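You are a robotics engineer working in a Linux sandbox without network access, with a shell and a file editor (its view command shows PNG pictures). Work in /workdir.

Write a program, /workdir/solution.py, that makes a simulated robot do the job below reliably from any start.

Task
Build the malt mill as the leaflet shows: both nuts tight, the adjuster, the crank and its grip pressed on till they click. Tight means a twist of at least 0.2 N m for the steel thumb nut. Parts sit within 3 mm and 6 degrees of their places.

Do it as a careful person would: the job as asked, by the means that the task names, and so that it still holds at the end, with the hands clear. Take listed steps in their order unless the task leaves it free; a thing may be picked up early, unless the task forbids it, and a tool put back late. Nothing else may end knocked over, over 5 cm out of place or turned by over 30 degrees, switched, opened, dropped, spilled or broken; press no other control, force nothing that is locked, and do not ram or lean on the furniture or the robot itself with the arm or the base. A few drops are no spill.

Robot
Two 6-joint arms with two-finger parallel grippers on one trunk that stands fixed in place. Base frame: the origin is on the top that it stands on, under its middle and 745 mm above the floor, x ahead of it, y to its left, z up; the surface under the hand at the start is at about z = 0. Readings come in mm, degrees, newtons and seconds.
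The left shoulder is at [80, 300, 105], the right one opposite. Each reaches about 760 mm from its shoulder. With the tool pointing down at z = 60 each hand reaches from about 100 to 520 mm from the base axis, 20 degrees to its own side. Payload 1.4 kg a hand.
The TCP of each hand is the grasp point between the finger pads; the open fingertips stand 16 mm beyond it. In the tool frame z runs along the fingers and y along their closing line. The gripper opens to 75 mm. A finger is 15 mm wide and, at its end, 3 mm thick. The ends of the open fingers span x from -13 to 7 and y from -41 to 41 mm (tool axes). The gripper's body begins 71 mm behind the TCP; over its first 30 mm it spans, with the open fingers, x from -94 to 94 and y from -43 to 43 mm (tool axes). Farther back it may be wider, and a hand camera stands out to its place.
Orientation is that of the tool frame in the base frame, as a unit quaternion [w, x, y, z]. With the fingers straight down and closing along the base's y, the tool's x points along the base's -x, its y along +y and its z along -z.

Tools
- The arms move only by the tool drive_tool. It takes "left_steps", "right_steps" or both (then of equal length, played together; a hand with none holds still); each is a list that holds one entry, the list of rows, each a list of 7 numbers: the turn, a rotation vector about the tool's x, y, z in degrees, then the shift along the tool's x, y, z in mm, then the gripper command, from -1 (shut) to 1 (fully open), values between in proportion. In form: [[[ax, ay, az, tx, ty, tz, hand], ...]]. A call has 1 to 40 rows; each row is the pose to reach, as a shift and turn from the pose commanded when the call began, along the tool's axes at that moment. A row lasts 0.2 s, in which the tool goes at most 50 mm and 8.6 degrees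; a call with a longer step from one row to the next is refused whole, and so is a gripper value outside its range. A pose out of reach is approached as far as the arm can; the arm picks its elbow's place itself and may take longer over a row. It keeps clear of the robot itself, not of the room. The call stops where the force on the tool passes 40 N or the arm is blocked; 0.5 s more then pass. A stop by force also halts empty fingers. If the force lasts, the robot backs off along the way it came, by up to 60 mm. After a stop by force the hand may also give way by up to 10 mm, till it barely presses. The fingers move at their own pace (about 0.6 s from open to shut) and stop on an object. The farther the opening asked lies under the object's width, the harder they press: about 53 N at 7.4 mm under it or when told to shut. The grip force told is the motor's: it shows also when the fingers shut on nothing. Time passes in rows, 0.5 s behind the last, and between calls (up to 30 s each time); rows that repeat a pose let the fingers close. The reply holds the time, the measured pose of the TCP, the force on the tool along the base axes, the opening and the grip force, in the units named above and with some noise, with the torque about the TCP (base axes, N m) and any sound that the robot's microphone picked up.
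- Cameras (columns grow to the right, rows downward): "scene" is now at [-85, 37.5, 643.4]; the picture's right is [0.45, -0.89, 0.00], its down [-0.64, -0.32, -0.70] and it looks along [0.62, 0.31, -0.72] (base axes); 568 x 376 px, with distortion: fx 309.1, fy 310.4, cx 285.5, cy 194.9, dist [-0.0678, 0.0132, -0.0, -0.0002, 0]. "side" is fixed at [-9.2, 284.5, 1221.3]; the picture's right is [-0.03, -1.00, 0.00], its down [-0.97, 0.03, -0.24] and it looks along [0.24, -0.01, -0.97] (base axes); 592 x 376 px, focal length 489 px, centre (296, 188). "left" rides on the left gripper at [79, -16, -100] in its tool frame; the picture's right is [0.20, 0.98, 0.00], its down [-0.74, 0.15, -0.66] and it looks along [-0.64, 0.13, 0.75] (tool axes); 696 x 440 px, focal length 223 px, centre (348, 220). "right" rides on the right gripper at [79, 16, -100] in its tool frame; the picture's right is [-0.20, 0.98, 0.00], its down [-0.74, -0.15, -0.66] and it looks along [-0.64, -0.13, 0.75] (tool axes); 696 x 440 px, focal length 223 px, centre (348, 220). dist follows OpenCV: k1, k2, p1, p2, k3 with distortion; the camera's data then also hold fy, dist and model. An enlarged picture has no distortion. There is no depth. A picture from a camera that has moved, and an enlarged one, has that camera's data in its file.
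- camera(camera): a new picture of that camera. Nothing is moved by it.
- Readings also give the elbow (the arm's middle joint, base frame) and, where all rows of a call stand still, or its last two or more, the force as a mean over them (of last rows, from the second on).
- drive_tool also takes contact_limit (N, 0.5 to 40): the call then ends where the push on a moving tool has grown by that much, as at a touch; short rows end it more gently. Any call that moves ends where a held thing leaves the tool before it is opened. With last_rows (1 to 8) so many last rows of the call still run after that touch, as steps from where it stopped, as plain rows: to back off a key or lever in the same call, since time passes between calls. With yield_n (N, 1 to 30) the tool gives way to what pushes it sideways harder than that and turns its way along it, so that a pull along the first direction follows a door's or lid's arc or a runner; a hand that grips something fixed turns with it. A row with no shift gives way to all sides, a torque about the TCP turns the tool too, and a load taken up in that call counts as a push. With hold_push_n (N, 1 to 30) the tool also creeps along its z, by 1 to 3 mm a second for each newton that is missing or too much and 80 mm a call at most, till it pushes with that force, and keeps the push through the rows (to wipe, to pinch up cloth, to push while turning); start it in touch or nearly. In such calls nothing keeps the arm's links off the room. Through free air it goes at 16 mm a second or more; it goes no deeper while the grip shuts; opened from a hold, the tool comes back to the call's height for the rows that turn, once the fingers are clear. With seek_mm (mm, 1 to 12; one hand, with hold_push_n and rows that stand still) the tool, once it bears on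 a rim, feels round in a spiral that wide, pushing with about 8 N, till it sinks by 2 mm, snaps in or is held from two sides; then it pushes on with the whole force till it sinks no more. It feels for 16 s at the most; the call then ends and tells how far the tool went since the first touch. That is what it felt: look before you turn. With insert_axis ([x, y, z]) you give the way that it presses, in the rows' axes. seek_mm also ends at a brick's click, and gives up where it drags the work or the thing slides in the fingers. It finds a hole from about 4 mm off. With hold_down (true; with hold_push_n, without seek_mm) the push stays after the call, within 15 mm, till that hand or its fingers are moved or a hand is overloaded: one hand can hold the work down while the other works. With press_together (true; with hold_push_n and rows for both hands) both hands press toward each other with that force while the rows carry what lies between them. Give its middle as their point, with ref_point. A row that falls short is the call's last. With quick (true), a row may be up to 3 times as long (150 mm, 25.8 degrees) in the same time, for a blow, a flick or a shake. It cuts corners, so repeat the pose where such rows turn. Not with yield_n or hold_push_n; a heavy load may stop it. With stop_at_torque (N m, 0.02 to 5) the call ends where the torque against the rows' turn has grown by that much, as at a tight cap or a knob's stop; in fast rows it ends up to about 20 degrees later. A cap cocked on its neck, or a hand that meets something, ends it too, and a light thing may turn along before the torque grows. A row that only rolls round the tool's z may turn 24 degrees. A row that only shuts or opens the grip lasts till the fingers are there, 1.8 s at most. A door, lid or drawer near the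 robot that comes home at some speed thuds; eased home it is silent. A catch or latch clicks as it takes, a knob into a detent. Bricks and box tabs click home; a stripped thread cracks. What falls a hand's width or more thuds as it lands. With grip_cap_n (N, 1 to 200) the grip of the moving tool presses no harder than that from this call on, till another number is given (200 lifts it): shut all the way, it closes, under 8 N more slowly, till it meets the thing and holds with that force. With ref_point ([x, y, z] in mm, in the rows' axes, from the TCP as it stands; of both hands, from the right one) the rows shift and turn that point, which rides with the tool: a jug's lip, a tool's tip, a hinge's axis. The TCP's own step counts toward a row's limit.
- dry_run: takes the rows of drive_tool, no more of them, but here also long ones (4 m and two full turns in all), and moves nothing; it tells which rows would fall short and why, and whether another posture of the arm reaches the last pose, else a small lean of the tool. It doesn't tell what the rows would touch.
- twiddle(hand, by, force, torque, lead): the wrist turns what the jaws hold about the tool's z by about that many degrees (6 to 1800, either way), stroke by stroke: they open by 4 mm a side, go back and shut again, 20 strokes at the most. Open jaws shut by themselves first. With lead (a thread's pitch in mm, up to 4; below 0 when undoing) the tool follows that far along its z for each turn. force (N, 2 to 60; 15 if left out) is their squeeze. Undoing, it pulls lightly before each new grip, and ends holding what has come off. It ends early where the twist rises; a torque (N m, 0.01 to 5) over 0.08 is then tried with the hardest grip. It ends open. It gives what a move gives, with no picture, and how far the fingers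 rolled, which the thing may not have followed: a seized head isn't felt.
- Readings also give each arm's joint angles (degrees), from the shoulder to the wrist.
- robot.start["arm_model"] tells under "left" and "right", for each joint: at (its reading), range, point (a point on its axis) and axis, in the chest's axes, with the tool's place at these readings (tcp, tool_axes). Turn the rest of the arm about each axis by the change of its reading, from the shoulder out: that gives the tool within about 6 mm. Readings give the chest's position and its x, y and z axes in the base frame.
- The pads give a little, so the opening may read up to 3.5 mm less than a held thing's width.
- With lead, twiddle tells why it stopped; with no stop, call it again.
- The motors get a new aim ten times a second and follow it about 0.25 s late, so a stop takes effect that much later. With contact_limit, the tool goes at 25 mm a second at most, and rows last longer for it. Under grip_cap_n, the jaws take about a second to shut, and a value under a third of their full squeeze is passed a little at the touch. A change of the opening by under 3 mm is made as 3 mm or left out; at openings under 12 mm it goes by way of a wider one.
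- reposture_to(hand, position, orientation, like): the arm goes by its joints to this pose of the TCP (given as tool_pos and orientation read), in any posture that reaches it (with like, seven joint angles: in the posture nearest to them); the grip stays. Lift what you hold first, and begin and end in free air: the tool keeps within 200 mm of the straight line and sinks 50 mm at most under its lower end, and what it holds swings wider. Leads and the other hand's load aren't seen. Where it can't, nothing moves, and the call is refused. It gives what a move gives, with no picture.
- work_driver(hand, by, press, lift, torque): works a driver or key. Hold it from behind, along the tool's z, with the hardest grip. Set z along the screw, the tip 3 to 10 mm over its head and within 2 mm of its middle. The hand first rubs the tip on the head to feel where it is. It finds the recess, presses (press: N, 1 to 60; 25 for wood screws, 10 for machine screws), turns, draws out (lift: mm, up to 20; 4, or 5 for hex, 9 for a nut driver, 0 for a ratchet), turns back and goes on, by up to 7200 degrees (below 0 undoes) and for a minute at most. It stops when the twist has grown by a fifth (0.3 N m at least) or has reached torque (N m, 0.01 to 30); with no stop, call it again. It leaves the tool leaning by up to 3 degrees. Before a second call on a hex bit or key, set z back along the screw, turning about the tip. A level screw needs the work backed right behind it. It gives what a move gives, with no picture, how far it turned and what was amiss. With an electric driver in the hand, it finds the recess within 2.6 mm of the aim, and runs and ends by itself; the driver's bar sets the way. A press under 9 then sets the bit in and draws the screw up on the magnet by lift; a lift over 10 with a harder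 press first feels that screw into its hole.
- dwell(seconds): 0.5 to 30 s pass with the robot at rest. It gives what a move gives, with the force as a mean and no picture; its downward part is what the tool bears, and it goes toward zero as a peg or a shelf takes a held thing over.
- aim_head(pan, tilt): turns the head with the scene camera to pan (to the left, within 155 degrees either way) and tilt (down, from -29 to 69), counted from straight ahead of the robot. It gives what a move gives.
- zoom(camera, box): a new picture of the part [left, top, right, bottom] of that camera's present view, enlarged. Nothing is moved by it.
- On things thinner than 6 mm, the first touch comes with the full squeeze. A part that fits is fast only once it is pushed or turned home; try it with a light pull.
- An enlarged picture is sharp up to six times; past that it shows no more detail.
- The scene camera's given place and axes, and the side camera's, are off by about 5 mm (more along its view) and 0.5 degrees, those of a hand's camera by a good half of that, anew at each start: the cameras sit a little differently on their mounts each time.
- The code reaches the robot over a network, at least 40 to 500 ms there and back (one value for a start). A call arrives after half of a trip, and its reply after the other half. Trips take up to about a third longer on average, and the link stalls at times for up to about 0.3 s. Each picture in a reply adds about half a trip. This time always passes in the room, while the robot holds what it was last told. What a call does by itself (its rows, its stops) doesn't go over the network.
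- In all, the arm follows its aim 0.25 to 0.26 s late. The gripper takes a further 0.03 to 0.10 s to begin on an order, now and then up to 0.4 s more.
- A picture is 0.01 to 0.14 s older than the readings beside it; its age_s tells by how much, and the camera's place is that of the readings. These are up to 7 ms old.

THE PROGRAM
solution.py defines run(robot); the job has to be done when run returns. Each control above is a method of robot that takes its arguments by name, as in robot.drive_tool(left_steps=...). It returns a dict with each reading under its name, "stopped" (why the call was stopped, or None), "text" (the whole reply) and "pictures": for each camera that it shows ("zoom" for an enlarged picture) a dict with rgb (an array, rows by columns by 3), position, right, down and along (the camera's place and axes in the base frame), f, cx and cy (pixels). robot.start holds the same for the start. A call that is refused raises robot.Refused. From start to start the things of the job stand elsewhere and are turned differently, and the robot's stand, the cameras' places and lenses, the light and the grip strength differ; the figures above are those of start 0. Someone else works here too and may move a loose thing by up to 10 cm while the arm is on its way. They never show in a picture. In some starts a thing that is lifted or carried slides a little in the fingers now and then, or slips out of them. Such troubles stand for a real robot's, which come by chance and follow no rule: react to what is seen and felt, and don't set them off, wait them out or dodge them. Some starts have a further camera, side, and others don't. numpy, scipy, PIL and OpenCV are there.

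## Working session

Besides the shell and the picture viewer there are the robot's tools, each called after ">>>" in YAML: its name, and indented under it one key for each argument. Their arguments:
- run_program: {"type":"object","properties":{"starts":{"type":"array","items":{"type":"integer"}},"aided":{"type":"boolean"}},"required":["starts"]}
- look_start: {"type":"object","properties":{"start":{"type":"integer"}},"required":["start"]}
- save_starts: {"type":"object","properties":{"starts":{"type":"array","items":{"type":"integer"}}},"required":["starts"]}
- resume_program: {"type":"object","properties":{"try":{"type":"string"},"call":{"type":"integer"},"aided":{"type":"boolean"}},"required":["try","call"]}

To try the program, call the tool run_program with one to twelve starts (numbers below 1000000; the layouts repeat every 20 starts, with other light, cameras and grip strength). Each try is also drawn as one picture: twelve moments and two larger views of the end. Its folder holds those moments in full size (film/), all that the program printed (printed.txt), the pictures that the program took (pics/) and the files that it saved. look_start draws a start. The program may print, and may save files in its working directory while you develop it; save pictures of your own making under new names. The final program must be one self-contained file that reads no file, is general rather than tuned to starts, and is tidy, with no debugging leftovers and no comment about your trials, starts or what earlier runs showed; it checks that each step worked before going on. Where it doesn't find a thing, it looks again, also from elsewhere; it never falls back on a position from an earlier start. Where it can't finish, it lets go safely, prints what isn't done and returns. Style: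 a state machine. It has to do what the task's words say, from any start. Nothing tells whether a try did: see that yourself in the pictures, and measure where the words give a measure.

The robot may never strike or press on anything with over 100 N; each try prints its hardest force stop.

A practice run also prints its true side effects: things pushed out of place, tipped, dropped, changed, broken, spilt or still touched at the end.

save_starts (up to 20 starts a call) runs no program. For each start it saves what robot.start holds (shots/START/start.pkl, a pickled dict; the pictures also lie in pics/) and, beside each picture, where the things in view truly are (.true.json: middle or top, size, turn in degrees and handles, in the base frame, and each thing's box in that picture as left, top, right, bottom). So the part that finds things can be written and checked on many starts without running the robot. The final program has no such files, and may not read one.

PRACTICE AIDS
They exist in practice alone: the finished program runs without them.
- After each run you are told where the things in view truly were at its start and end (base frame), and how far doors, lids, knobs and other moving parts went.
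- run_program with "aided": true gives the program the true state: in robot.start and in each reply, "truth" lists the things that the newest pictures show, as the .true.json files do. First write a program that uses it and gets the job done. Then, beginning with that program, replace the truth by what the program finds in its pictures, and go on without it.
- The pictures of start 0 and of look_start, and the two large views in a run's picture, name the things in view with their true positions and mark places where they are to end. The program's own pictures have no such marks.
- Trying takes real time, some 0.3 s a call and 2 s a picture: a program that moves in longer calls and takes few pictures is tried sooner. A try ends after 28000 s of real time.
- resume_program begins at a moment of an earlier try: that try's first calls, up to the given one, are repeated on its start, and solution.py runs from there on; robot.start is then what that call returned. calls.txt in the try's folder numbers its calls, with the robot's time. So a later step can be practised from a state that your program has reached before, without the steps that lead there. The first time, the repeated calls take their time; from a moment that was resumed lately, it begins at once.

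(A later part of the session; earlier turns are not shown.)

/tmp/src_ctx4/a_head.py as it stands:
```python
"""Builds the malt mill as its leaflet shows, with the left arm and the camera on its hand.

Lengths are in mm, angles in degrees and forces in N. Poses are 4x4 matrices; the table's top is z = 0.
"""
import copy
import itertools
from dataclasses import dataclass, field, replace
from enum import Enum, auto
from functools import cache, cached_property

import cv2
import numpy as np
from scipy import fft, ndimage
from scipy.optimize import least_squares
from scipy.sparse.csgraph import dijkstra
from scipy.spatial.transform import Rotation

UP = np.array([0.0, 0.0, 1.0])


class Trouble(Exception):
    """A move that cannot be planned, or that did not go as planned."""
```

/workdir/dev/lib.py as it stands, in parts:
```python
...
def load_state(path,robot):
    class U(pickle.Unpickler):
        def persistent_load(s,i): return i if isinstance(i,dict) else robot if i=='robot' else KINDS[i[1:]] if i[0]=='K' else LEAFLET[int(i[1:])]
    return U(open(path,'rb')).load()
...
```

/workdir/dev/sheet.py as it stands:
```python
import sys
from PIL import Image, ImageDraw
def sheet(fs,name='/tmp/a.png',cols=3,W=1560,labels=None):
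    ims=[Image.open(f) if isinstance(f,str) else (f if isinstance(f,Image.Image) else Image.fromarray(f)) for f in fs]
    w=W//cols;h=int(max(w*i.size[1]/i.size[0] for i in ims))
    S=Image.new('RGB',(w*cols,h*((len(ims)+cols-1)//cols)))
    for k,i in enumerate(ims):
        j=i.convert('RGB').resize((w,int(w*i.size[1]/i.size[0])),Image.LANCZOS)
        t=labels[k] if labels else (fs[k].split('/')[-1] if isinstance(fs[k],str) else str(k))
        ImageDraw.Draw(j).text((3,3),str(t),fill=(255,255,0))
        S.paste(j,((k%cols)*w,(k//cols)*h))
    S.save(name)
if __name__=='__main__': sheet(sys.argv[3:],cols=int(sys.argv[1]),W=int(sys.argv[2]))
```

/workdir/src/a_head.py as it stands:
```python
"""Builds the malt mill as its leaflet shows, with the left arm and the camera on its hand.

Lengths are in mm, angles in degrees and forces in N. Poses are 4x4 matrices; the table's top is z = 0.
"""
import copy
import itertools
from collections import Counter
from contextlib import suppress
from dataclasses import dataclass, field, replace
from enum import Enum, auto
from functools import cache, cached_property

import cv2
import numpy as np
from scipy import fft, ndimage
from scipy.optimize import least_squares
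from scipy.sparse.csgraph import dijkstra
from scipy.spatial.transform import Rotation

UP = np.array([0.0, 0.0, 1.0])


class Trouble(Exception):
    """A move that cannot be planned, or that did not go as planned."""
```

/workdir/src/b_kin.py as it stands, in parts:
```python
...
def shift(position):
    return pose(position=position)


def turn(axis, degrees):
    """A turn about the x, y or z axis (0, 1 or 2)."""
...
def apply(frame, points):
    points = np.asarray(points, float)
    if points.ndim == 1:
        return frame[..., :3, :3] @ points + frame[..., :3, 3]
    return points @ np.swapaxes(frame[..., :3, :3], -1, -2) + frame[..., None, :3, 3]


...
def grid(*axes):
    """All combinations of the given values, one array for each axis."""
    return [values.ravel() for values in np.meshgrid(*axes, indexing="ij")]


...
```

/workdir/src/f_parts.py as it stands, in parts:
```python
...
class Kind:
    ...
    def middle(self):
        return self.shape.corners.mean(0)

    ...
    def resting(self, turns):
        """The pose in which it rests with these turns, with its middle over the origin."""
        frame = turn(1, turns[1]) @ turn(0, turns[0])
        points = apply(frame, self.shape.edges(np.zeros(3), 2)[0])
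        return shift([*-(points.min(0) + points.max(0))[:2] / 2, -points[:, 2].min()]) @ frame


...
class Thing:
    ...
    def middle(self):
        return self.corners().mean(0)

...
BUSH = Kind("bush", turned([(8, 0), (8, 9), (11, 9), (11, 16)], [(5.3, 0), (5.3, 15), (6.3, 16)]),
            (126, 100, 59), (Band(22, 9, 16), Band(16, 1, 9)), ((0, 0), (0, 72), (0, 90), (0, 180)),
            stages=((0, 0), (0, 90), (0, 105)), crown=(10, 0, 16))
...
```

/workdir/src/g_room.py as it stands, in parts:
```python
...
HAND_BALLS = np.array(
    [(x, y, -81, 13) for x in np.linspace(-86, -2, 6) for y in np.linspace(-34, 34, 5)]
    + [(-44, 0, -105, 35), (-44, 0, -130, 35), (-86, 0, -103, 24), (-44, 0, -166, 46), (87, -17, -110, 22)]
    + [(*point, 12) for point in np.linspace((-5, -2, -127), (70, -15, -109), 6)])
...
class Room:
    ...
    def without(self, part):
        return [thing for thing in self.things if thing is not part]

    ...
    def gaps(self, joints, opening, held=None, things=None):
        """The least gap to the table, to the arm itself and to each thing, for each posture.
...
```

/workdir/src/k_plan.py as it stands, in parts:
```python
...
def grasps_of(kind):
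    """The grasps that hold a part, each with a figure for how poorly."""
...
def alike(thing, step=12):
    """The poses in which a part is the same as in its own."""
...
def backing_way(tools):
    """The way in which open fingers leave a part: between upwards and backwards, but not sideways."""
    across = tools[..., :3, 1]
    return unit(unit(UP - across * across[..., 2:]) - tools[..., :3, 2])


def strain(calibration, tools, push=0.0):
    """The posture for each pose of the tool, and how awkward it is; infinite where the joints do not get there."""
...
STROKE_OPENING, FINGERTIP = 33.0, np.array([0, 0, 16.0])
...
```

```bash
cd /workdir/dev; cat lib.py; echo ------; cat h.py; echo ------; cat f1.py; echo -----; cat ed.py; grep -ln "plan_drag" *.py; diff -r ../src /tmp/src_038 && echo src same; nproc
```

```text
import re,glob,os,sys,pickle,time,json,traceback
for _f in sorted(glob.glob('/workdir/src/*.py')): exec(compile(open(_f).read(),_f,'exec'))
np.set_printoptions(precision=2,suppress=True,linewidth=190)
cv2.setNumThreads(1)
sys.path.insert(0,'/workdir/dev')
from sheet import sheet
def bright(rgb): return (255*(rgb/255.)**.75).astype('u1')
def overlay(v,items,zoom=1,crop=None,spacing=1.5):
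    im=cv2.resize(bright(v.rgb),None,fx=zoom,fy=zoom,interpolation=cv2.INTER_CUBIC);allp=[]
    for k,it in enumerate(items):
        sh,fr=(it.kind.shape,it.frame) if hasattr(it,'kind') else it
        _,px,_=v.outline(sh,fr,spacing);px=(px+.5)*zoom-.5;allp.append(px)
        for p in px: cv2.circle(im,tuple(map(int,np.round(p*8))),4,[(0,255,255),(255,0,255),(0,255,0),(255,255,0)][k%4],-1,cv2.LINE_AA,3)
    if crop and sum(map(len,allp)):
        p=np.concatenate(allp);c=(p.min(0)+p.max(0))/2;h=max((np.ptp(p,axis=0)/[1.4,1]).max()/2*crop,20)
        im=cv2.getRectSubPix(im,(int(2.8*h),int(2*h)),tuple(map(float,c)))
    return im
def truth(start):
    out={}
    for c in('scene','side','left','right'):
        for t in json.load(open(f'/workdir/shots/{start%20}/pics/000_{c}.true.json'))['things']: out[(t['name'],*t['centre'])]=t
    return list(out.values())
def pack(v): return dict(rgb=v.rgb,f=v.focal,cx=v.centre[0]+.5,cy=v.centre[1]+.5,joints=v.stance.joints,torques=v.stance.torques,opening=v.opening)
def unpack(d): return View(d,Stance(d['joints'],d['torques']),d['opening'])
def survey_data(s,run='012'):
    f=f'/workdir/runs/{run}_start{s}/views.pkl';cd,B=pickle.load(open(f.replace('views','cal'),'rb'));c=Calibration(**cd)
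    return [unpack(d).place(c) for d in pickle.load(open(f,'rb'))],c,B
STARTS=(0,22,3,45,66,8,29,12,57,38)
NAMES={'bronze bush':BUSH,'short idler roller':SHORT_ROLLER,'white thrust ring':RING,'black spacer tube':TUBE,'red end plate':PLATE,'steel thumb nut':NUT,'yellow gap adjuster':ADJUSTER,'green crank':CRANK,'wooden crank grip':GRIP}
def kind_of(name): return LONG_ROLLER if name.startswith('long') else NAMES.get(name)
def true_parts(s,bench):
    T=[(kind_of(t['name']),np.array(t['centre']),t['tilt']) for t in truth(s) if kind_of(t['name'])]
    T+={2:[(RING,np.array([301,711,5.]),0)],9:[(RING,np.array([292,698,11.]),90)],12:[(BUSH,np.array([129,335,8.]),0)],15:[(BUSH,np.array([211,358,20.]),0)],16:[(BUSH,np.array([226,643,20.]),0),(BUSH,np.array([271,674,20.]),0)]}.get(s%20,[])
    return [(k,apply(bench,c-[310 if s%20==12 else 360,320,0]),t) for k,c,t in T]
def truth_things(T,bench_true=None,move=np.eye(4),flip=1):
    out=[]
    for t in T:
        k=kind_of(t['name'])
        if not k: continue
        tilt=t['tilt']
        if k is CRANK: R=turn(2,t['yaw']+180*(flip>0))@turn(0,-tilt)
        elif k is PLATE: R=turn(2,t['yaw'])
        else: R=turn(2,t['yaw']+90*flip)@turn(1,tilt)
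        out.append(Thing(k,move@shift(t['centre'])@R@shift(-k.shape.corners.mean(0))))
    return out
def describe(tool): return 'tilt%d/%d z%d'%(angle_between(-tool[:3,2],UP)*np.sign(tool[2,0]+1e-6),heading(tool[:3,0]),tool[2,3])
LOG=dict(n=0,robot=None)
def log(*a,views=(),things=()):
    f=lambda x:('%.2f'%x if isinstance(x,(float,np.floating)) else np.array2string(np.asarray(x),precision=1,separator=' ').replace('  ',' ') if isinstance(x,(list,np.ndarray)) else str(x))
    r=LOG['robot'];tag=''
    if r is not None:
        for v in views:
            LOG['n']+=1;tag+=' #%d'%LOG['n'];os.makedirs('ov',exist_ok=True)
            cv2.imwrite('ov/%03d.jpg'%LOG['n'],overlay(v,things,spacing=2)[...,::-1])
            pickle.dump((pack(v),v.tool,v.camera,[(t.kind.name,t.frame) for t in things],[(t.kind.name,t.frame) for t in v.blockers]),open('ov/%03d.pkl'%LOG['n'],'wb'))
    open('log.txt','a').write(' '.join(map(f,a))+tag+(' @%d'%r.calls if r else '')+'\n')
class Counted:
    def __init__(s,robot,calls=0): s.robot,s.calls,s.start,s.Refused=robot,calls,robot.start,robot.Refused;LOG['robot']=s
    def __getattr__(s,n):
        def f(**k):
            s.calls+=1;r=getattr(s.robot,n)(**k)
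            odd=[l for l in r.get('text','').split('\n') if l.strip() and not l.startswith(('left_','right_','time_s','chest','head pan','left joints allow')) and 'times; it has' not in l]
            if odd: log('ROBOT',n,' / '.join(odd)[:200])
            return r
        return f
KINDS={k.name:k for k in PARTS+(BASE,BENCH)}
def save_state(obj,robot,tag):
    class P(pickle.Pickler):
        def persistent_id(s,o):
            if o is robot: return 'robot'
            if isinstance(o,Kind) and KINDS.get(o.name) is o: return 'K'+o.name
            if isinstance(o,Step): return "S%d"%LEAFLET.index(o)
            if isinstance(o,dict) and 'pictures' in o: return {k:v for k,v in o.items() if k!='pictures'}
    os.makedirs('states',exist_ok=True);P(open('states/%d.pkl'%robot.calls,'wb')).dump(obj);log('STATE',tag)
def load_state(path,robot):
    class U(pickle.Unpickler):
        def persistent_load(s,i): return i if isinstance(i,dict) else robot if i=='robot' else KINDS[i[1:]] if i[0]=='K' else LEAFLET[int(i[1:])]
    return U(open(path,'rb')).load()
def load_ov(run,n):
    d,tool,cam,T,Bl=pickle.load(open('/workdir/runs/%s/ov/%03d.pkl'%(run,n),'rb'));v=unpack(d);v.tool,v.camera=tool,cam
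    v.blockers=[Thing(KINDS[k],f) for k,f in Bl if k in KINDS];return v,[Thing(KINDS.get(k,BASE),f) for k,f in T]

SURVEYS={int(f.split('start')[1].split('/')[0]):f for f in sorted(glob.glob('/workdir/runs/*/survey1.pkl'))}
def survey_of(s):
    if s not in SURVEYS:
        V,c,B=survey_data(s);bench=refine(BENCH.shape,B@BENCH_FROM_BASE,V[12:],[.01,.01,.5,3,3,.01],(4,2.5,1.5,1,.6)).frame;return V[12:],bench,B
    D,bench,B,_,_=pickle.load(open(SURVEYS[s],'rb'));V=[]
    for d,t,c in D: v=unpack(d);v.tool,v.camera=t,c;V.append(v)
    return V,bench,B
------
import sys;sys.path.insert(0,'/workdir/dev')
from lib import *
import lib
class Aided(Builder):
    def survey(self):
        if self.mill.parts or self.loose or self.now.failures: return super().survey()
        T=truth(self.layout);plate=[t for t in T if 'plate' in t['name']][0]['centre']
        self.arrange(truth_things(T,move=self.bench.frame@shift([100-plate[0],-plate[1],0])));return State.INSPECT
def keep_views(V):
    LOG['sv']=LOG.get('sv',0)+1;b=LOG['b']
    pickle.dump(([(pack(v),v.tool,v.camera) for v in V],b.bench.frame,b.mill.base.frame,[(t.kind.name,t.frame) for t in b.mill.parts],[(t.kind.name,t.frame) for t in b.loose]),open('survey%d.pkl'%LOG['sv'],'wb'))
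def run(robot,until=16,state=None,cls=Builder,fix=None,subset=None):
    st=int(os.getcwd().split('start')[-1])
    if isinstance(state,dict): state=state[st]
    if state and not state.endswith('pkl'): state='%s/states/%s.pkl'%tuple(state.split(':'))
    if subset and st in subset: lib.LEAFLET=[LEAFLET[i] for i in subset[st]];cls=Aided
    robot=Counted(robot,int(state.split('/')[-1][:-4]) if state else 0)
    b=load_state('/workdir/runs/'+state,robot) if state else cls(robot)
    b.layout=st%20;LOG['views']=keep_views;LOG['b']=b
    if fix: fix(b)
    while b.state is not State.DONE and (b.done<until or until==16):
        t=time.process_time();b.advance();save_state(b,robot,'%s t=%.0f cpu=%.0f'%(b.state.name,b.arm.reply['time_s'],time.process_time()-t))
class Enough(Exception): pass
class Views(Builder):
    def advance(self):
        def stop(V): keep_views(V);raise Enough
        LOG['views']=stop
        try: super().advance()
        except Enough: self.state=State.DONE
------
"""Runs the state machine on a kinematic fake robot with blind vision, to catch plain errors."""
from lib import *
import lib,h
class Fake:
    class Refused(Exception): pass
    def __init__(s,start):
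        s.start=pickle.load(open(f'/workdir/shots/{start}/start.pkl','rb'));s.T=forward(read_joints(s.start));s.g=75;s.t=0;s.tw=0
    def rep(s):
        q=backward(s.T);assert (q>JOINT_MIN).all() and (q<JOINT_MAX).all(),q
        w=s.g if s.g>1 else (23 if b.state is State.SCREW else b.hand.grasp.width-1 if b.hand.grasp and (b.state not in(State.PRESS,State.SURVEY) or b.state is State.PRESS and b.done==15) else 0)
        s.tw=s.tw+.03 if b.state is State.SCREW and s.g<1 else s.tw*(b.state is State.SCREW)
        return {'stopped':None,'text':'','left_tool_pos':s.T[:3,3].tolist(),'left_orientation':np.roll(Rotation.from_matrix(s.T[:3,:3]).as_quat(),1),'left_joint angles':np.insert(q,2,0).tolist(),'left_grip_width':w,'left_wrist_force':[0,0,0],'left_wrist_torque':[0,0,s.tw],'left_finger_force':0,'time_s':s.t}
    def reposture_to(s,hand,position,orientation):
        s.T=pose(Rotation.from_quat(np.roll(orientation,-1)).as_matrix(),position);return s.rep()
    def drive_tool(s,left_steps,**k):
        R=np.array(left_steps[0]);assert len(R)<=40;s.t+=.2*len(R)+.8
        s.T=s.T@from_twist(R[-1,:6]);s.g=(R[-1,6]+1)*37.5;return s.rep()
    def dwell(s,seconds): return s.rep()
    def zoom(s,camera,box):
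        k=696/(box[2]-box[0]);C=s.T@CAMERA_MOUNT;return {'pictures':{'zoom':dict(rgb=np.zeros((440,696,3),'u1'),f=223.1*k,cx=(348-box[0])*k,cy=(220-box[1])*k,right=C[:3,0],down=C[:3,1],along=C[:3,2])}}
s=int(sys.argv[1]);os.chdir('/tmp');open('log.txt','w')
lib.MOTOR_GIVE=0*MOTOR_GIVE
lib.best_of=lambda sh,F,v,blur=1:(F[len(F)//2],np.float64(1))
lib.greenness=lambda v,F:np.ones(len(F))
lib.refit=lambda t,*a:(t.frame,np.float64(1))
lib.home_in=lambda t,*a:Find(t,np.float64(1));lib.identify=lib.home_in;lib.glance=lambda t,*a:Find(t,np.float64(1))
lib.refine=lambda sh,f,*a:Fit(f,np.float64(1),1)
Hand.gauge_=Hand.gauge
def gauge(s,m,st,l): s.gauge_(m,st,l);return Thing(st.kind,m.seat(st))
Hand.gauge=gauge
b=h.Aided(Fake(s));b.layout=s;base=level([315,320,90]);b.mill,b.bench=Mill(Thing(BASE,base)),Thing(BENCH,base@BENCH_FROM_BASE);b.arrange([]);b.state=State.SURVEY;b.arm.reset()
b.arm.play(np.linspace(b.arm.target,b.arm.target+[0,-13,-7,-2,0,0],10));n=0
while b.state is not State.DONE:
    t=time.time();b.advance();n+=1;print(b.done,b.state.name,'%.0f/%.0f'%(b.arm.reply['time_s'],time.time()-t),end=' | ',flush=True)
    if n in (3,30): b.now.failures+=1;b.state=State.RECOVER
-----
def sub(f,old,new,n=1):
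    s=open('/workdir/src/'+f).read();assert s.count(old)==n,(f,old,s.count(old));open('/workdir/src/'+f,'w').write(s.replace(old,new))
def between(f,a,b,new):
    s=open('/workdir/src/'+f).read();i=s.index(a);j=s.index(b,i) if b else len(s);open('/workdir/src/'+f,'w').write(s[:i]+new+s[j:])
b12.py
src same
2
```

```bash
cd /workdir; grep -n "log(\|LOG\.\|# dev" src/l_hand.py src/m_builder.py src/k_plan.py src/a_head.py | cut -c1-170; ls runs | grep -i "12$"; ls runs/036_start512 runs/036_start512/states 2>/dev/null | head -30; grep -n -i "drag\|no way\|gone" runs/036_start512/log.txt | cut -c1-220 | head -40
```

```text
src/l_hand.py:24:    tints[seen] = np.log(green / red)
src/l_hand.py:76:        log("search", [10 * fit.support for fit in fits], views=[view], things=[Thing(Kind("mill", shape), max(fits, key=lambda fit: fit.support).frame)]
src/l_hand.py:84:        log("mill", support, offset_from(frame, self.base.frame), views=views, things=[Thing(whole.kind, frame)])
src/l_hand.py:94:        log("offset", support, offset_from(frame, self.base.frame), views=views, things=[Thing(whole.kind, frame)])
src/l_hand.py:109:        log("top", support, greenness(view, frame[None])[0], offset_from(frame, seat), views=[view], things=[Thing(CRANK, frame)])
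src/l_hand.py:118:        log("swing", self.swing, offset_from(frame, self.base.frame @ shift(CRANK_SEAT)))
src/l_hand.py:190:        log("study", part.kind.name, find.thing.kind.name, find.score, offset_from(find.thing.frame, part.frame), views=views, things=[find.thing])
src/l_hand.py:204:        log("sight", part.kind.name, support, other[1], offset_from(frame, expected), views=views, things=[Thing(part.kind, frame)])
src/l_hand.py:224:        log("miss", miss, arm.lag(), arm.width)
src/l_hand.py:236:            log("shut", arm.width, arm.reply["left_finger_force"], arm.lag())
src/l_hand.py:254:            log("lifted", arm.lag(), arm.reply["left_wrist_force"])
src/l_hand.py:299:        log("held", "/".join("%.2f" % fit[1] for fit in fits), offset_from(inverse(tool) @ frame, held), self.arm.width, views=views, things=[Thing(part
src/l_hand.py:321:                log("replanned", slip, plan.cost)
src/l_hand.py:345:                log("sway", its_support, sway, views=views[1:], things=[Thing(host.kind, frame)])
src/l_hand.py:364:            log("go", heights[-1], peck, trim, arm.lag(room.held.frame[:3, 3]) - trim, arm.push, arm.clicks)
src/l_hand.py:398:            log("press", push, arm.lag(point), arm.reply["left_wrist_force"], arm.clicks)
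src/l_hand.py:415:            log("straighten", mill.swing, free, self.drift, arm.lag(), arm.reply["left_wrist_force"])
src/l_hand.py:449:        log("drag", way, describe(tool), arm.lag(FINGERTIP), arm.reply["left_wrist_force"])
src/l_hand.py:451:        log("dragged", arm.lag(FINGERTIP), arm.reply["left_wrist_force"])
src/l_hand.py:470:        log("down", self.arm.lag(), self.arm.push)
src/l_hand.py:488:            log("gauge", step.kind.name, support, offset_from(frame, seat), views=views[-1:], things=[Thing(step.kind, frame)])
src/l_hand.py:500:        log("strokes", first, last, describe(seat @ turn(2, first) @ grasp.frame), height)
src/l_hand.py:519:            log("tight", peak, " ".join("%.2f" % twist for twist in twists[2:]))
src/l_hand.py:531:                log("nut", agreement, height, (frame - fix @ seat)[2, 3], views=views, things=[Thing(NUT, frame)])
src/l_hand.py:543:            log("stroke", stroke, height, arm.twist, arm.reply["left_wrist_force"], arm.lag(axis), arm.width, arm.reply["left_finger_force"])
src/m_builder.py:74:            log("TROUBLE", self.done, self.state.name, repr(trouble), "" if isinstance(trouble, Trouble) else traceback.format_exc())
src/m_builder.py:112:        log("cal", np.array([sighting_miss(s, room.calibration, base) for s in sightings]), room.calibration.errors[0])
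src/m_builder.py:142:        LOG.get("views", lambda *a: 0)(views)
src/m_builder.py:147:                log("found", [(find.thing.kind.name, round(find.score, 2), find.thing.middle().round().tolist()) for find in finds].__repr__())
src/m_builder.py:150:        log("missing", [kind.name for kind in self.missing].__repr__())
src/m_builder.py:174:                log("near", other.kind.name, find.score, offset_from(find.thing.frame, other.frame))
src/m_builder.py:210:        log("PLAN", self.done, part.kind.name, now.plan.cost, now.plan.grasp.width, now.plan.opening, describe(now.plan.source @ now.plan.grasp.frame
src/m_builder.py:299:        log("DONE", self.done, step.kind.name, height, self.arm.reply["time_s"])
012_start12
030_start312
031_start412
033_start12
036_start512
039_start812
040_start912
runs/036_start512:
calls.txt
film.png
log.txt
ov
printed.txt
solution.py
states
still.txt
survey2.pkl
survey5.pkl

runs/036_start512/states:
1022.pkl
1027.pkl
1033.pkl
106.pkl
111.pkl
1156.pkl
1159.pkl
1164.pkl
1177.pkl
1188.pkl
1193.pkl
1199.pkl
120.pkl
125.pkl
127.pkl
131.pkl
1329.pkl
24:STATE DRAG t=267 cpu=26 @111
26:drag [ 0. 85. 0.] tilt24/-105 z31 [ 1.4 -0.4 1.6] [0.1 1.2 9.7] @117
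27:dragged [ 8.5  6.2 -11.4] [-1.5 -1.3 0.1] @118
30:TROUBLE 0 INSPECT Trouble('the bush is gone from its place')  @125
468:STATE DRAG t=1884 cpu=33 @801
470:drag [-22.  82.1  0. ] tilt17/-90 z39 [ 1.3 0.9 -1.6] [1.1 0. 4.8] @807
471:dragged [ 5.9 6.2 -9.3] [ 0.8 -0.8 1.2] @808
474:TROUBLE 10 INSPECT Trouble('the bush is gone from its place')  @815
492:STATE DRAG t=2041 cpu=31 @855
494:drag [-14.2 53.1  0. ] tilt14/-90 z31 [-0.9 0.5 0.1] [0.4 0.1 6.5] @862
495:dragged [ 0.2 -14.3  0. ] [ 1.1 -2.9 5.4] @863
```

```bash
cd /workdir; sed -n '18,45p;460,510p' runs/036_start512/log.txt | cut -c1-200; cat dev/b12.py; ls runs/036_start512/states | sort -n | tr '\n' ' '
```

```text
near bush 1.10 [ 0.8 -0.1 -3.1 -0.8 -0.5 0.8] @106
near long roller 0.57 [-3.4 -2.3 -2.3 3.  3.7 -8.7] @106
missing [] @106
STATE INSPECT t=253 cpu=52 @106
study bush bush 0.98 [ 0.5 0.1 3. -0.4 -0.4 0.1] #17 #18 @111
STATE GRASP t=267 cpu=3 @111
STATE DRAG t=267 cpu=26 @111
sight bush 0.47 0.47 [ 0.  0.  0. -1. -0.8 0.7] #19 @115
drag [ 0. 85. 0.] tilt24/-105 z31 [ 1.4 -0.4 1.6] [0.1 1.2 9.7] @117
dragged [ 8.5  6.2 -11.4] [-1.5 -1.3 0.1] @118
STATE INSPECT t=318 cpu=5 @120
study bush bush -0.44 [-113.5  -3.5 138.2  9.  -9.2  7.7] #20 #21 @125
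TROUBLE 0 INSPECT Trouble('the bush is gone from its place')  @125
STATE RECOVER t=324 cpu=2 @125
STATE REGAIN t=330 cpu=0 @127
search [5.7 5.7 5.7 5.7] #22 @129
mill 0.59 [-0.  0. -0.1 -0.2 -0.4 -1.1] #23 @131
STATE SURVEY t=341 cpu=1 @131
found [('bush', np.float64(1.07), [118.0, 345.0, 10.0])] @142
missing [] @142
STATE INSPECT t=369 cpu=6 @142
study bush bush 1.01 [-0.1 -0.8 -0.3 -0.3 -0.1 -1.9] #24 #25 @147
STATE GRASP t=384 cpu=3 @147
PLAN 0 bush 17.93 22 32 tilt10/129 z38 tilt10/149 z61 True (0, 0) @147
sight bush 0.51 0.52 [-0. -0. -0.  1.  0.2 1.5] #26 @149
sight bush 0.52 0.51 [-0. -0. -0.  0.8 0.3 1.6] #27 @153
sight bush 0.55 0.55 [-0. -0. -0.  0.5 0.5 1.4] #28 @156
miss 1.37 [ 0.4 -1. -0.3] 32.00 @156
mill 0.34 [0.1 0.2 0.4 0.6 0.3 0.3] #240 #241 @793
gauge bush 0.54 [-0.2 -1.1 0. -0.6 -0.1 1.5] #242 @793
offset 0.45 [ 0.  0. -0.1 -0.5 0.4 0.5] #243 #244 @796
gauge bush 0.49 [-0.7 -1.2 0.  0.9 -0.6 0.2] #245 @796
DONE 9 bush 0.19 1869.50 @796
STATE INSPECT t=1870 cpu=1 @796
study bush bush 0.88 [ 1.1 -1. -0.3 0.2 -0.2 2.2] #246 #247 @801
STATE GRASP t=1884 cpu=4 @801
STATE DRAG t=1884 cpu=33 @801
sight bush 0.47 0.48 [-0.2 -0.  0.3 -0.6 -1.3 -0.1] #248 @805
drag [-22.  82.1  0. ] tilt17/-90 z39 [ 1.3 0.9 -1.6] [1.1 0. 4.8] @807
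dragged [ 5.9 6.2 -9.3] [ 0.8 -0.8 1.2] @808
STATE INSPECT t=1934 cpu=10 @810
study bush bush -0.37 [ -0.6  4. 119.  -3.6 27.5 -0.9] #249 #250 @815
TROUBLE 10 INSPECT Trouble('the bush is gone from its place')  @815
STATE RECOVER t=1941 cpu=3 @815
STATE REGAIN t=1947 cpu=0 @817
search [4.8 4.8 4.8 4.8] #251 @819
mill 0.49 [-0.1 0.1 -0. -0.3 0.5 0.4] #252 @821
STATE SURVEY t=1958 cpu=3 @821
TROUBLE 10 SURVEY Trouble('no place to look from')  @828
STATE RECOVER t=1973 cpu=0 @828
STATE REGAIN t=1977 cpu=0 @830
search [4.7 4.7 4.7 4.7] #253 @832
mill 0.46 [ 0.1 0.1 -0.  0.2 -1.5 0.4] #254 @834
STATE SURVEY t=1989 cpu=2 @834
found [('bush', np.float64(0.9), [119.0, 363.0, 5.0])] @845
study bush bush 0.90 [-0.7 0.1 12.  0.8 0.8 2.1] #255 #256 @850
missing [] @850
STATE INSPECT t=2028 cpu=9 @850
study bush bush 0.84 [ 0.2 -0.4 -9. -0.9 -0.8 1.6] #257 #258 @855
STATE GRASP t=2041 cpu=4 @855
STATE DRAG t=2041 cpu=31 @855
sight bush 0.35 0.36 [-0.  0. -0.  0.2 -1.2 -0.3] #259 @860
drag [-14.2 53.1  0. ] tilt14/-90 z31 [-0.9 0.5 0.1] [0.4 0.1 6.5] @862
dragged [ 0.2 -14.3  0. ] [ 1.1 -2.9 5.4] @863
STATE INSPECT t=2092 cpu=14 @865
study bush bush 0.90 [ 0.4 -0.4 -2.5 0.9 -2.7 -0.3] #260 #261 @870
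STATE GRASP t=2100 cpu=3 @870
PLAN 10 bush 56.31 16 26 tilt28/-140 z24 tilt-45/-60 z35 False (0, 0) @870
sight bush 0.45 0.45 [-0.  0.  0. -0.4 -0.3 0. ] #262 @872
sight bush 0.43 0.43 [-0.  0. -0. -0.5 -0.2 0. ] #263 @875
sight bush 0.47 0.48 [-0.  0.  0. -0.3 0.1 -0.2] #264 @877
miss 0.88 [-0. -0.2 0.4] 26.00 @877
shut 13.80 50.80 [-0. -0.1 0.3] @878
lifted [ 0.8 -0.8 -1.4] [ 0.1 -0.7 0.1] @880
held 0.52/0.50/0.50 [-0.3 1. -0.2 0.1 -0.2 0.1] 13.80 #265 @881
STATE PUT_DOWN t=2148 cpu=31 @881
held 0.48/0.28/0.23 [-0.2 0.5 -0.1 0.3 -0.1 -0.6] 13.80 #266 @883
down [-0.  0.1 2.1] -0.20 @885
STATE INSPECT t=2167 cpu=1 @888
from lib import *
for run in ('032_start432','030_start312'):
    st=sorted(int(f[:-4]) for f in os.listdir('../runs/%s/states'%run))
    b=load_state('../runs/%s/states/%d.pkl'%(run,st[2]),None);room=b.room;room.shyness=0
    part=min([p for p in b.loose if p.kind is BUSH],key=lambda p:length(p.middle()-ARM_FOOT));print(run,part.middle())
    t=time.time();print(plan_move(room,b.bench,part,goals_of(b.step,b.mill.seat(b.step))[0]),time.time()-t)
    t=time.time();tool,way=plan_drag(room,part);print(describe(tool),way,room.calibration.solve(tool),time.time()-t)
    path=room.way_out(shift(8*UP)@tool,SHUT);print(len(path),room.gaps(path,SHUT).min(1))
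    r=room.route(b.arm.target,path[-1],SHUT);print(len(r[0]),r[1].min())
    v=View(dict(rgb=np.zeros((440,696,3),'u1'),f=FOCAL,cx=348,cy=220),None,0);v.tool=shift(8*UP)@tool;v.camera=v.tool@CAMERA_MOUNT
    print('shows',v.among(room.things,part).shows(part.skin()).mean())
    part.frame=shift(way)@part.frame
    p=plan_move(room,b.bench,part,goals_of(b.step,b.mill.seat(b.step))[0]);print(p.cost,describe(p.source@p.grasp.frame),describe(p.target@p.grasp.frame))
26.pkl 106.pkl 111.pkl 120.pkl 125.pkl 127.pkl 131.pkl 142.pkl 147.pkl 160.pkl 169.pkl 175.pkl 181.pkl 186.pkl 199.pkl 210.pkl 216.pkl 222.pkl 227.pkl 240.pkl 252.pkl 258.pkl 261.pkl 266.pkl 280.pkl 293.pkl 299.pkl 302.pkl 307.pkl 319.pkl 332.pkl 338.pkl 341.pkl 346.pkl 358.pkl 372.pkl 378.pkl 381.pkl 386.pkl 398.pkl 417.pkl 423.pkl 426.pkl 431.pkl 443.pkl 462.pkl 468.pkl 471.pkl 476.pkl 490.pkl 504.pkl 510.pkl 513.pkl 518.pkl 530.pkl 535.pkl 544.pkl 548.pkl 553.pkl 564.pkl 569.pkl 578.pkl 582.pkl 587.pkl 598.pkl 603.pkl 612.pkl 616.pkl 679.pkl 717.pkl 722.pkl 735.pkl 740.pkl 750.pkl 754.pkl 759.pkl 771.pkl 784.pkl 790.pkl 796.pkl 801.pkl 810.pkl 815.pkl 817.pkl 821.pkl 828.pkl 830.pkl 834.pkl 850.pkl 855.pkl 865.pkl 870.pkl 881.pkl 888.pkl 893.pkl 905.pkl 961.pkl 967.pkl 970.pkl 975.pkl 990.pkl 1022.pkl 1027.pkl 1033.pkl 1156.pkl 1159.pkl 1164.pkl 1177.pkl 1188.pkl 1193.pkl 1199.pkl 1329.pkl 1332.pkl 1337.pkl 1347.pkl 1359.pkl 1366.pkl 1369.pkl 1374.pkl 1386.pkl 1394.pkl 1399.pkl 1410.pkl 1421.pkl 1426.pkl 1434.pkl 1444.pkl 1452.pkl 1457.pkl 1468.pkl 1476.pkl 1481.pkl 1492.pkl 1507.pkl 1517.pkl 1522.pkl 1526.pkl 
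```

```bash
cd /workdir/dev; cat > v1.py <<'E'
from lib import *
def rake(room,part,opening=10,tipz=5,verbose=True):
    others,skin=room.without(part),part.skin()
    out=[]
    for ang in range(60,136,15):
        ahead=apply(turn(2,ang),[1,0,0.])
        back=-((skin-part.middle())@ahead).min()
        flip,yaw,tilt,roll=grid((0,180),np.arange(-30,31,15),np.arange(-50,51,10),np.arange(-30,31,10))
        for extra in (8,12):
            tip=part.middle()-(back+extra)*ahead;tip[2]=skin[:,2].min()+tipz
            tools=shift(tip)@turn(2,ang+flip+yaw)@turn(1,180+tilt)@turn(0,roll)@shift(-FINGERTIP)
            j,c=strain(room.calibration,tools);ok=np.isfinite(c)
            g=room.gaps(j[ok],opening,things=others);gp=room.gaps(j[ok],opening,things=[part])[:,-1]
            score=np.minimum(np.minimum(g[:,1:].min(1),gp+2),g[:,0]+3)
            if ok.any():
                k=score.argmax();i=np.flatnonzero(ok)[k]
                print(ang,extra,'n',ok.sum(),'best %.1f'%score[k],'own %.1f tab %.1f things %.1f part %.1f'%(g[k,1],g[k,0],g[k,2:].min(),gp[k]),flip[i],yaw[i],tilt[i],roll[i],j[i].round(),'n>3:',(score>3).sum())
for st in ('036_start512/states/111.pkl','036_start512/states/801.pkl'):
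    b=load_state('../runs/'+st,None);room=b.room
    part=b.now.part;print(st,part.middle(),part.frame[:3,2],b.bench.frame[:3,3],room.calibration.errors[0],room.shyness)
    rake(room,part)
E
python v1.py
```

```text
036_start512/states/111.pkl [112.83 334.68   8.36] [-0. -0.  1.] [293.78 318.48  -0.  ] [ 0.   -0.02  0.18  3.52 -1.09 -0.4 ] 0.0
60 8 n 370 best -1.8 own -0.8 tab 1.0 things -1.8 part -3.4 0 0 10 -30 [-12.  -5. 145.  70. 103.  49.] n>3: 0
60 12 n 368 best -2.8 own -2.8 tab 1.0 things 1.9 part -2.4 0 0 10 -30 [-11.  -6. 146.  70. 103.  50.] n>3: 0
75 8 n 392 best -1.3 own -1.3 tab 0.1 things 1.5 part 1.3 180 15 20 30 [ 30.  -0. 146.  70.  91. -55.] n>3: 0
75 12 n 391 best -0.4 own 2.8 tab 1.0 things 1.8 part -2.4 0 -15 10 -30 [-10.  -4. 145.  70. 102.  51.] n>3: 0
90 8 n 410 best 1.4 own 2.8 tab 0.9 things 4.1 part -0.6 180 15 -10 30 [ -9. -11. 146.  75.  79. -89.] n>3: 0
90 12 n 410 best 1.9 own 1.9 tab 0.9 things 4.1 part 3.0 180 15 -10 30 [ -7. -11. 146.  75.  78. -88.] n>3: 0
105 8 n 424 best 0.4 own 4.7 tab 0.9 things 0.4 part -1.5 180 -15 -10 30 [  0. -10. 145.  76.  82. -95.] n>3: 0
105 12 n 427 best 1.3 own 4.9 tab -0.8 things 1.3 part -0.3 180 15 -30 30 [ -38.   -7.  145.   79.   69. -113.] n>3: 0
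120 8 n 421 best -2.0 own 0.1 tab 0.9 things -2.0 part -2.8 180 30 -10 30 [-35. -12. 146.  71.  70. -72.] n>3: 0
120 12 n 422 best -2.0 own -1.9 tab 2.1 things -2.0 part -2.8 0 -15 10 -20 [-43. -14. 147.  69.  92.  61.] n>3: 0
135 8 n 406 best -2.7 own -1.9 tab -0.8 things -2.7 part -4.0 180 15 -30 30 [ -57.  -11.  147.   76.   63. -103.] n>3: 0
135 12 n 406 best -4.6 own -3.1 tab 1.3 things -4.6 part -6.1 0 -30 30 -10 [-65.  -3. 146.  66.  80.  35.] n>3: 0
036_start512/states/801.pkl [117.07 343.75  11.36] [0.39 0.87 0.31] [293.53 318.68  -0.01] [ 0.   -0.02  0.18  3.52 -1.09 -0.4 ] 0.0
60 8 n 374 best -3.7 own -3.5 tab 4.3 things 10.8 part -5.7 0 15 20 0 [-59. -14. 148.  66.  85.  15.] n>3: 0
60 12 n 375 best -2.4 own 1.6 tab 3.2 things 8.4 part -4.4 0 15 20 -10 [-47. -11. 147.  67.  91.  26.] n>3: 0
75 8 n 400 best -3.0 own -0.5 tab 3.2 things 8.3 part -5.0 0 15 20 -10 [-56. -11. 147.  67.  88.  32.] n>3: 0
75 12 n 399 best -1.8 own 6.9 tab 2.1 things 4.9 part -3.8 0 15 20 -20 [-46.  -5. 144.  68.  92.  41.] n>3: 0
90 8 n 424 best -1.7 own 7.1 tab 0.1 things 3.2 part -3.7 180 30 -30 30 [ -42.   -6.  144.   80.   72. -116.] n>3: 0
90 12 n 424 best -0.7 own 5.6 tab 0.1 things -0.7 part -1.7 180 30 -30 30 [ -41.   -6.  144.   80.   71. -115.] n>3: 0
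105 8 n 433 best -1.4 own 11.4 tab 0.1 things -1.4 part -2.9 180 15 -30 30 [ -41.   -5.  143.   79.   71. -115.] n>3: 0
105 12 n 437 best -1.0 own 0.4 tab 3.0 things -1.0 part -1.6 0 0 10 -20 [-45. -13. 146.  69.  92.  59.] n>3: 0
120 8 n 430 best -2.8 own 2.5 tab 1.1 things -2.8 part -3.1 180 0 -30 20 [ -45.  -15.  146.   78.   69. -116.] n>3: 0
120 12 n 431 best -4.1 own -3.0 tab 2.3 things -3.7 part -6.1 0 -15 30 -10 [-66.  -2. 145.  66.  81.  34.] n>3: 0
135 8 n 415 best -4.7 own 0.8 tab 2.3 things -4.7 part -6.3 0 -30 30 -10 [-67.  -0. 144.  66.  81.  33.] n>3: 0
135 12 n 414 best -5.9 own 7.1 tab 0.1 things -5.9 part -0.8 180 15 -30 30 [ -56.   -9.  145.   76.   63. -102.] n>3: 0
```

```bash
cd /workdir/dev; cat > v2.py <<'E'
from lib import *
def parts_of(room,part):
    G=grasps_of(part.kind);others=room.without(part)
    F=alike(part);tools=F[None]@np.array([g.frame for g in G])[:,None]
    w=np.array([g.width for g in G])[:,None]*np.ones(len(F))
    def score(T,slack):
        j,c=strain(room.calibration,T);ok=np.isfinite(c)&(apply(T,HAND_BALLS[::4,:3])[...,2].min(-1)>12);s=np.full(c.shape,-99.);own=s.copy()
        for W in set(w.ravel()):
            m=ok&(w==W)
            if m.any(): g=room.gaps(j[m],W+2*slack,things=others);s[m]=g.min(1);own[m]=g[:,1]
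        return s,own
    s0,o0=score(tools,2.5);s1,_=score(shift(25*backing_way(tools))@tools,2.5);s2,_=score(shift(25*UP)@tools,-.5)
    k=np.unravel_index(s0.argmax(),s0.shape)
    return 'at %.1f (own %.1f) n%d | +back %.1f | +lift %.1f | best own of free %.1f'%(s0.max(),o0[k],(s0>.8).sum(),np.minimum(s0,s1).max(),np.minimum(np.minimum(s0,s1),s2).max(),o0[np.minimum(np.minimum(s0,s1),s2)>.8].max(initial=-9))
b=load_state('../runs/036_start512/states/801.pkl',None);room=b.room;part=b.now.part
for name,turns in (('stand',(0,0)),('flipped',(0,180)),('lie x',(0,90)),('lie y',(90,0))):
  for x in (113,105):
    for y in (335,350,365,380,400):
        part.frame=shift([x,y,0])@BUSH.resting(turns)
        print(name,x,y,parts_of(room,part))
E
python v2.py
```

```text
stand 113 335 at -2.3 (own -2.3) n0 | +back -2.3 | +lift -2.3 | best own of free -9.0
stand 113 350 at -2.8 (own -2.8) n0 | +back -2.8 | +lift -2.8 | best own of free -9.0
stand 113 365 at -1.1 (own -1.1) n0 | +back -1.1 | +lift -1.1 | best own of free -9.0
stand 113 380 at -0.2 (own -0.2) n0 | +back -0.2 | +lift -0.2 | best own of free -9.0
stand 113 400 at 7.1 (own 7.1) n147 | +back 5.5 | +lift 5.5 | best own of free 9.7
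stand 105 335 at -8.0 (own -8.0) n0 | +back -8.0 | +lift -8.0 | best own of free -9.0
stand 105 350 at -8.0 (own -8.0) n0 | +back -8.0 | +lift -8.0 | best own of free -9.0
stand 105 365 at -7.6 (own -7.1) n0 | +back -7.6 | +lift -7.6 | best own of free -9.0
stand 105 380 at -3.2 (own 1.5) n0 | +back -5.9 | +lift -5.9 | best own of free -9.0
stand 105 400 at 4.9 (own 4.9) n51 | +back 4.9 | +lift 4.6 | best own of free 7.2
flipped 113 335 at -2.1 (own -2.1) n0 | +back -2.1 | +lift -2.1 | best own of free -9.0
flipped 113 350 at -0.4 (own -0.4) n0 | +back -0.4 | +lift -0.4 | best own of free -9.0
flipped 113 365 at 1.5 (own 1.5) n1 | +back 1.5 | +lift 1.5 | best own of free 1.5
flipped 113 380 at 2.2 (own 2.2) n2 | +back 2.2 | +lift 2.2 | best own of free 2.3
flipped 113 400 at 6.5 (own 6.5) n49 | +back 5.3 | +lift 5.3 | best own of free 9.7
flipped 105 335 at -9.2 (own -9.2) n0 | +back -9.3 | +lift -9.3 | best own of free -9.0
flipped 105 350 at -8.5 (own -8.5) n0 | +back -8.5 | +lift -8.5 | best own of free -9.0
flipped 105 365 at -6.3 (own -6.3) n0 | +back -6.3 | +lift -6.3 | best own of free -9.0
flipped 105 380 at -4.2 (own 1.5) n0 | +back -4.5 | +lift -4.5 | best own of free -9.0
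flipped 105 400 at 4.3 (own 4.3) n19 | +back 4.3 | +lift 4.1 | best own of free 5.9
lie x 113 335 at 0.5 (own 0.5) n0 | +back -0.6 | +lift -1.4 | best own of free -9.0
lie x 113 350 at 2.0 (own 6.5) n3 | +back -0.2 | +lift -0.4 | best own of free -9.0
lie x 113 365 at 2.0 (own 13.6) n9 | +back 2.0 | +lift 2.0 | best own of free 13.6
lie x 113 380 at 3.9 (own 7.6) n23 | +back 3.9 | +lift 3.9 | best own of free 15.7
lie x 113 400 at 6.5 (own 6.5) n49 | +back 6.5 | +lift 6.5 | best own of free 15.7
lie x 105 335 at 0.1 (own 1.5) n0 | +back -0.5 | +lift -0.5 | best own of free -9.0
lie x 105 350 at 2.0 (own 2.1) n7 | +back 2.0 | +lift 1.0 | best own of free 2.9
lie x 105 365 at 2.1 (own 4.5) n16 | +back 2.0 | +lift 2.0 | best own of free 7.6
lie x 105 380 at 4.9 (own 6.7) n30 | +back 4.9 | +lift 4.9 | best own of free 7.7
lie x 105 400 at 5.4 (own 5.6) n56 | +back 5.3 | +lift 5.3 | best own of free 7.7
lie y 113 335 at -1.4 (own -1.4) n0 | +back -1.4 | +lift -1.7 | best own of free -9.0
lie y 113 350 at 0.7 (own 0.7) n0 | +back 0.7 | +lift 0.7 | best own of free -9.0
lie y 113 365 at 1.0 (own 1.0) n4 | +back 1.0 | +lift 1.0 | best own of free 1.0
lie y 113 380 at 1.0 (own 1.0) n4 | +back 1.0 | +lift 1.0 | best own of free 1.0
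lie y 113 400 at 1.5 (own 1.5) n20 | +back 1.5 | +lift 1.5 | best own of free 1.9
lie y 105 335 at -5.6 (own -5.6) n0 | +back -6.9 | +lift -6.9 | best own of free -9.0
lie y 105 350 at -5.6 (own -5.6) n0 | +back -6.5 | +lift -6.5 | best own of free -9.0
lie y 105 365 at -5.6 (own -5.6) n0 | +back -6.5 | +lift -6.5 | best own of free -9.0
lie y 105 380 at -5.0 (own -5.0) n0 | +back -6.0 | +lift -6.0 | best own of free -9.0
lie y 105 400 at -3.3 (own -3.3) n0 | +back -4.6 | +lift -4.6 | best own of free -9.0
```

```bash
cd /workdir/dev; cat > v3.py <<'E'
from lib import *
def rake(room,part,opening,tipz):
    others,skin=room.without(part),part.skin()
    best=(-99,)
    n=0
    for ang in (75,90,105):
        ahead=apply(turn(2,ang),[1,0,0.])
        back=-((skin-part.middle())@ahead).min()
        extra,yaw,tilt,roll=grid((6,10,15,20),np.arange(0,360,15),np.arange(-40,41,10),np.arange(-30,31,15))
        tip=part.middle()-np.outer(back+extra,ahead);tip[:,2]=skin[:,2].min()+tipz
        tools=shift(tip)@turn(2,yaw)@turn(1,180+tilt)@turn(0,roll)@shift(-FINGERTIP)
        j,c=strain(room.calibration,tools);ok=np.isfinite(c)
        g=room.gaps(j[ok],opening,things=others+[part])
        score=g.min(1);n+=(score>2).sum()
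        k=score.argmax();i=np.flatnonzero(ok)[k]
        if score[k]>best[0]: best=(score[k],'own %.1f tab %.1f things %.1f part %.1f'%(g[k,1],g[k,0],g[k,2:-1].min(),g[k,-1]),ang,extra[i],yaw[i],tilt[i],roll[i],'fork %.2f'%abs(tools[i,:3,1]@ahead))
    return '%.1f n%d '%(best[0],n)+' '.join(map(str,best[1:]))
b=load_state('../runs/036_start512/states/801.pkl',None);room=b.room;part=b.now.part
for name,turns in (('flipped',(0,180)),('lie x',(0,90)),('lie y',(90,0))):
  for x,y in ((113,335),(113,350),(107,350),(119,350),(113,365),(107,380)):
    part.frame=shift([x,y,0])@BUSH.resting(turns)
    for op in (0,10): print(name,x,y,op,rake(room,part,op,7))
E
python v3.py
```

```text
flipped 113 335 0 4.1 n2 own 4.2 tab 4.1 things 4.4 part 9.7 105 15 255 20 30 fork 0.28
flipped 113 335 10 0.7 n0 own 1.3 tab 1.7 things 0.7 part 5.6 105 10 255 20 30 fork 0.28
flipped 113 350 0 3.1 n4 own 3.1 tab 5.1 things 5.0 part 4.0 75 15 0 10 30 fork 0.81
flipped 113 350 10 1.4 n0 own 1.4 tab 2.6 things 4.6 part 2.8 75 20 0 10 30 fork 0.81
flipped 107 350 0 3.8 n1 own 3.8 tab 5.1 things 4.0 part 5.2 90 15 0 10 30 fork 0.87
flipped 107 350 10 1.7 n0 own 1.7 tab 2.6 things 3.7 part 3.1 90 20 105 10 -30 fork 0.14
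flipped 119 350 0 2.6 n3 own 3.1 tab 3.0 things 2.6 part 2.7 75 20 300 -30 30 fork 0.44
flipped 119 350 10 0.8 n0 own 8.1 tab 0.8 things 1.3 part 2.1 90 15 300 -30 30 fork 0.22
flipped 113 365 0 5.2 n24 own 8.1 tab 6.0 things 6.9 part 5.2 90 15 0 0 30 fork 0.87
flipped 113 365 10 3.5 n3 own 4.7 tab 3.5 things 4.9 part 4.5 90 20 0 0 30 fork 0.87
flipped 107 380 0 5.6 n50 own 15.2 tab 5.6 things 7.2 part 9.2 105 20 75 10 -15 fork 0.52
flipped 107 380 10 4.3 n20 own 11.8 tab 4.3 things 6.7 part 4.7 105 20 90 10 -15 fork 0.29
lie x 113 335 0 4.2 n3 own 5.2 tab 4.2 things 4.2 part 9.2 105 15 255 20 30 fork 0.28
lie x 113 335 10 0.7 n0 own 0.7 tab 2.7 things 1.3 part 13.5 90 20 0 10 -30 fork 0.87
lie x 113 350 0 3.1 n1 own 3.1 tab 4.2 things 3.6 part 14.1 105 20 255 20 30 fork 0.28
lie x 113 350 10 0.5 n0 own 6.0 tab 0.9 things 0.8 part 0.5 105 15 315 -30 30 fork 0.22
lie x 107 350 0 2.8 n1 own 3.8 tab 5.2 things 4.0 part 2.8 90 15 0 10 30 fork 0.87
lie x 107 350 10 0.9 n0 own 3.6 tab 0.9 things 3.6 part 3.5 105 15 300 -30 30 fork 0.02
lie x 119 350 0 2.2 n1 own 3.4 tab 6.2 things 2.2 part 3.7 90 15 0 0 30 fork 0.87
lie x 119 350 10 0.6 n0 own 0.7 tab 1.9 things 0.6 part 14.0 90 20 255 20 30 fork 0.06
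lie x 113 365 0 4.7 n16 own 4.7 tab 6.2 things 7.0 part 7.1 90 20 0 0 30 fork 0.87
lie x 113 365 10 2.3 n2 own 4.7 tab 3.7 things 5.0 part 2.3 90 20 0 0 30 fork 0.87
lie x 107 380 0 5.7 n33 own 15.5 tab 5.7 things 6.6 part 6.4 105 20 75 10 -15 fork 0.52
lie x 107 380 10 3.4 n10 own 11.0 tab 4.4 things 3.4 part 3.5 105 20 75 10 -15 fork 0.52
lie y 113 335 0 3.9 n2 own 3.9 tab 4.2 things 4.6 part 10.2 105 15 255 20 30 fork 0.28
lie y 113 335 10 0.8 n0 own 1.1 tab 1.8 things 0.8 part 5.1 105 10 255 20 30 fork 0.28
lie y 113 350 0 2.2 n1 own 2.2 tab 4.2 things 3.8 part 15.1 105 20 255 20 30 fork 0.28
lie y 113 350 10 0.9 n0 own 9.1 tab 0.9 things 1.2 part 1.4 105 15 300 -30 30 fork 0.02
lie y 107 350 0 2.7 n1 own 2.9 tab 5.1 things 3.3 part 2.7 90 20 0 10 30 fork 0.87
lie y 107 350 10 0.5 n0 own 0.5 tab 0.9 things 5.7 part 1.3 105 20 315 -30 30 fork 0.22
lie y 119 350 0 2.2 n1 own 2.3 tab 6.1 things 2.2 part 2.6 90 20 0 0 30 fork 0.87
lie y 119 350 10 0.0 n0 own 0.0 tab 1.8 things 0.6 part 13.3 90 20 255 20 30 fork 0.06
lie y 113 365 0 3.4 n4 own 15.2 tab 4.0 things 3.4 part 3.4 105 20 315 -20 30 fork 0.28
lie y 113 365 10 0.2 n0 own 9.9 tab 0.9 things 0.2 part 1.3 105 20 315 -30 30 fork 0.22
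lie y 107 380 0 4.8 n15 own 15.1 tab 5.6 things 7.5 part 4.8 105 20 75 10 -15 fork 0.52
lie y 107 380 10 1.8 n0 own 10.5 tab 4.4 things 3.9 part 1.8 105 20 75 10 -15 fork 0.52
```

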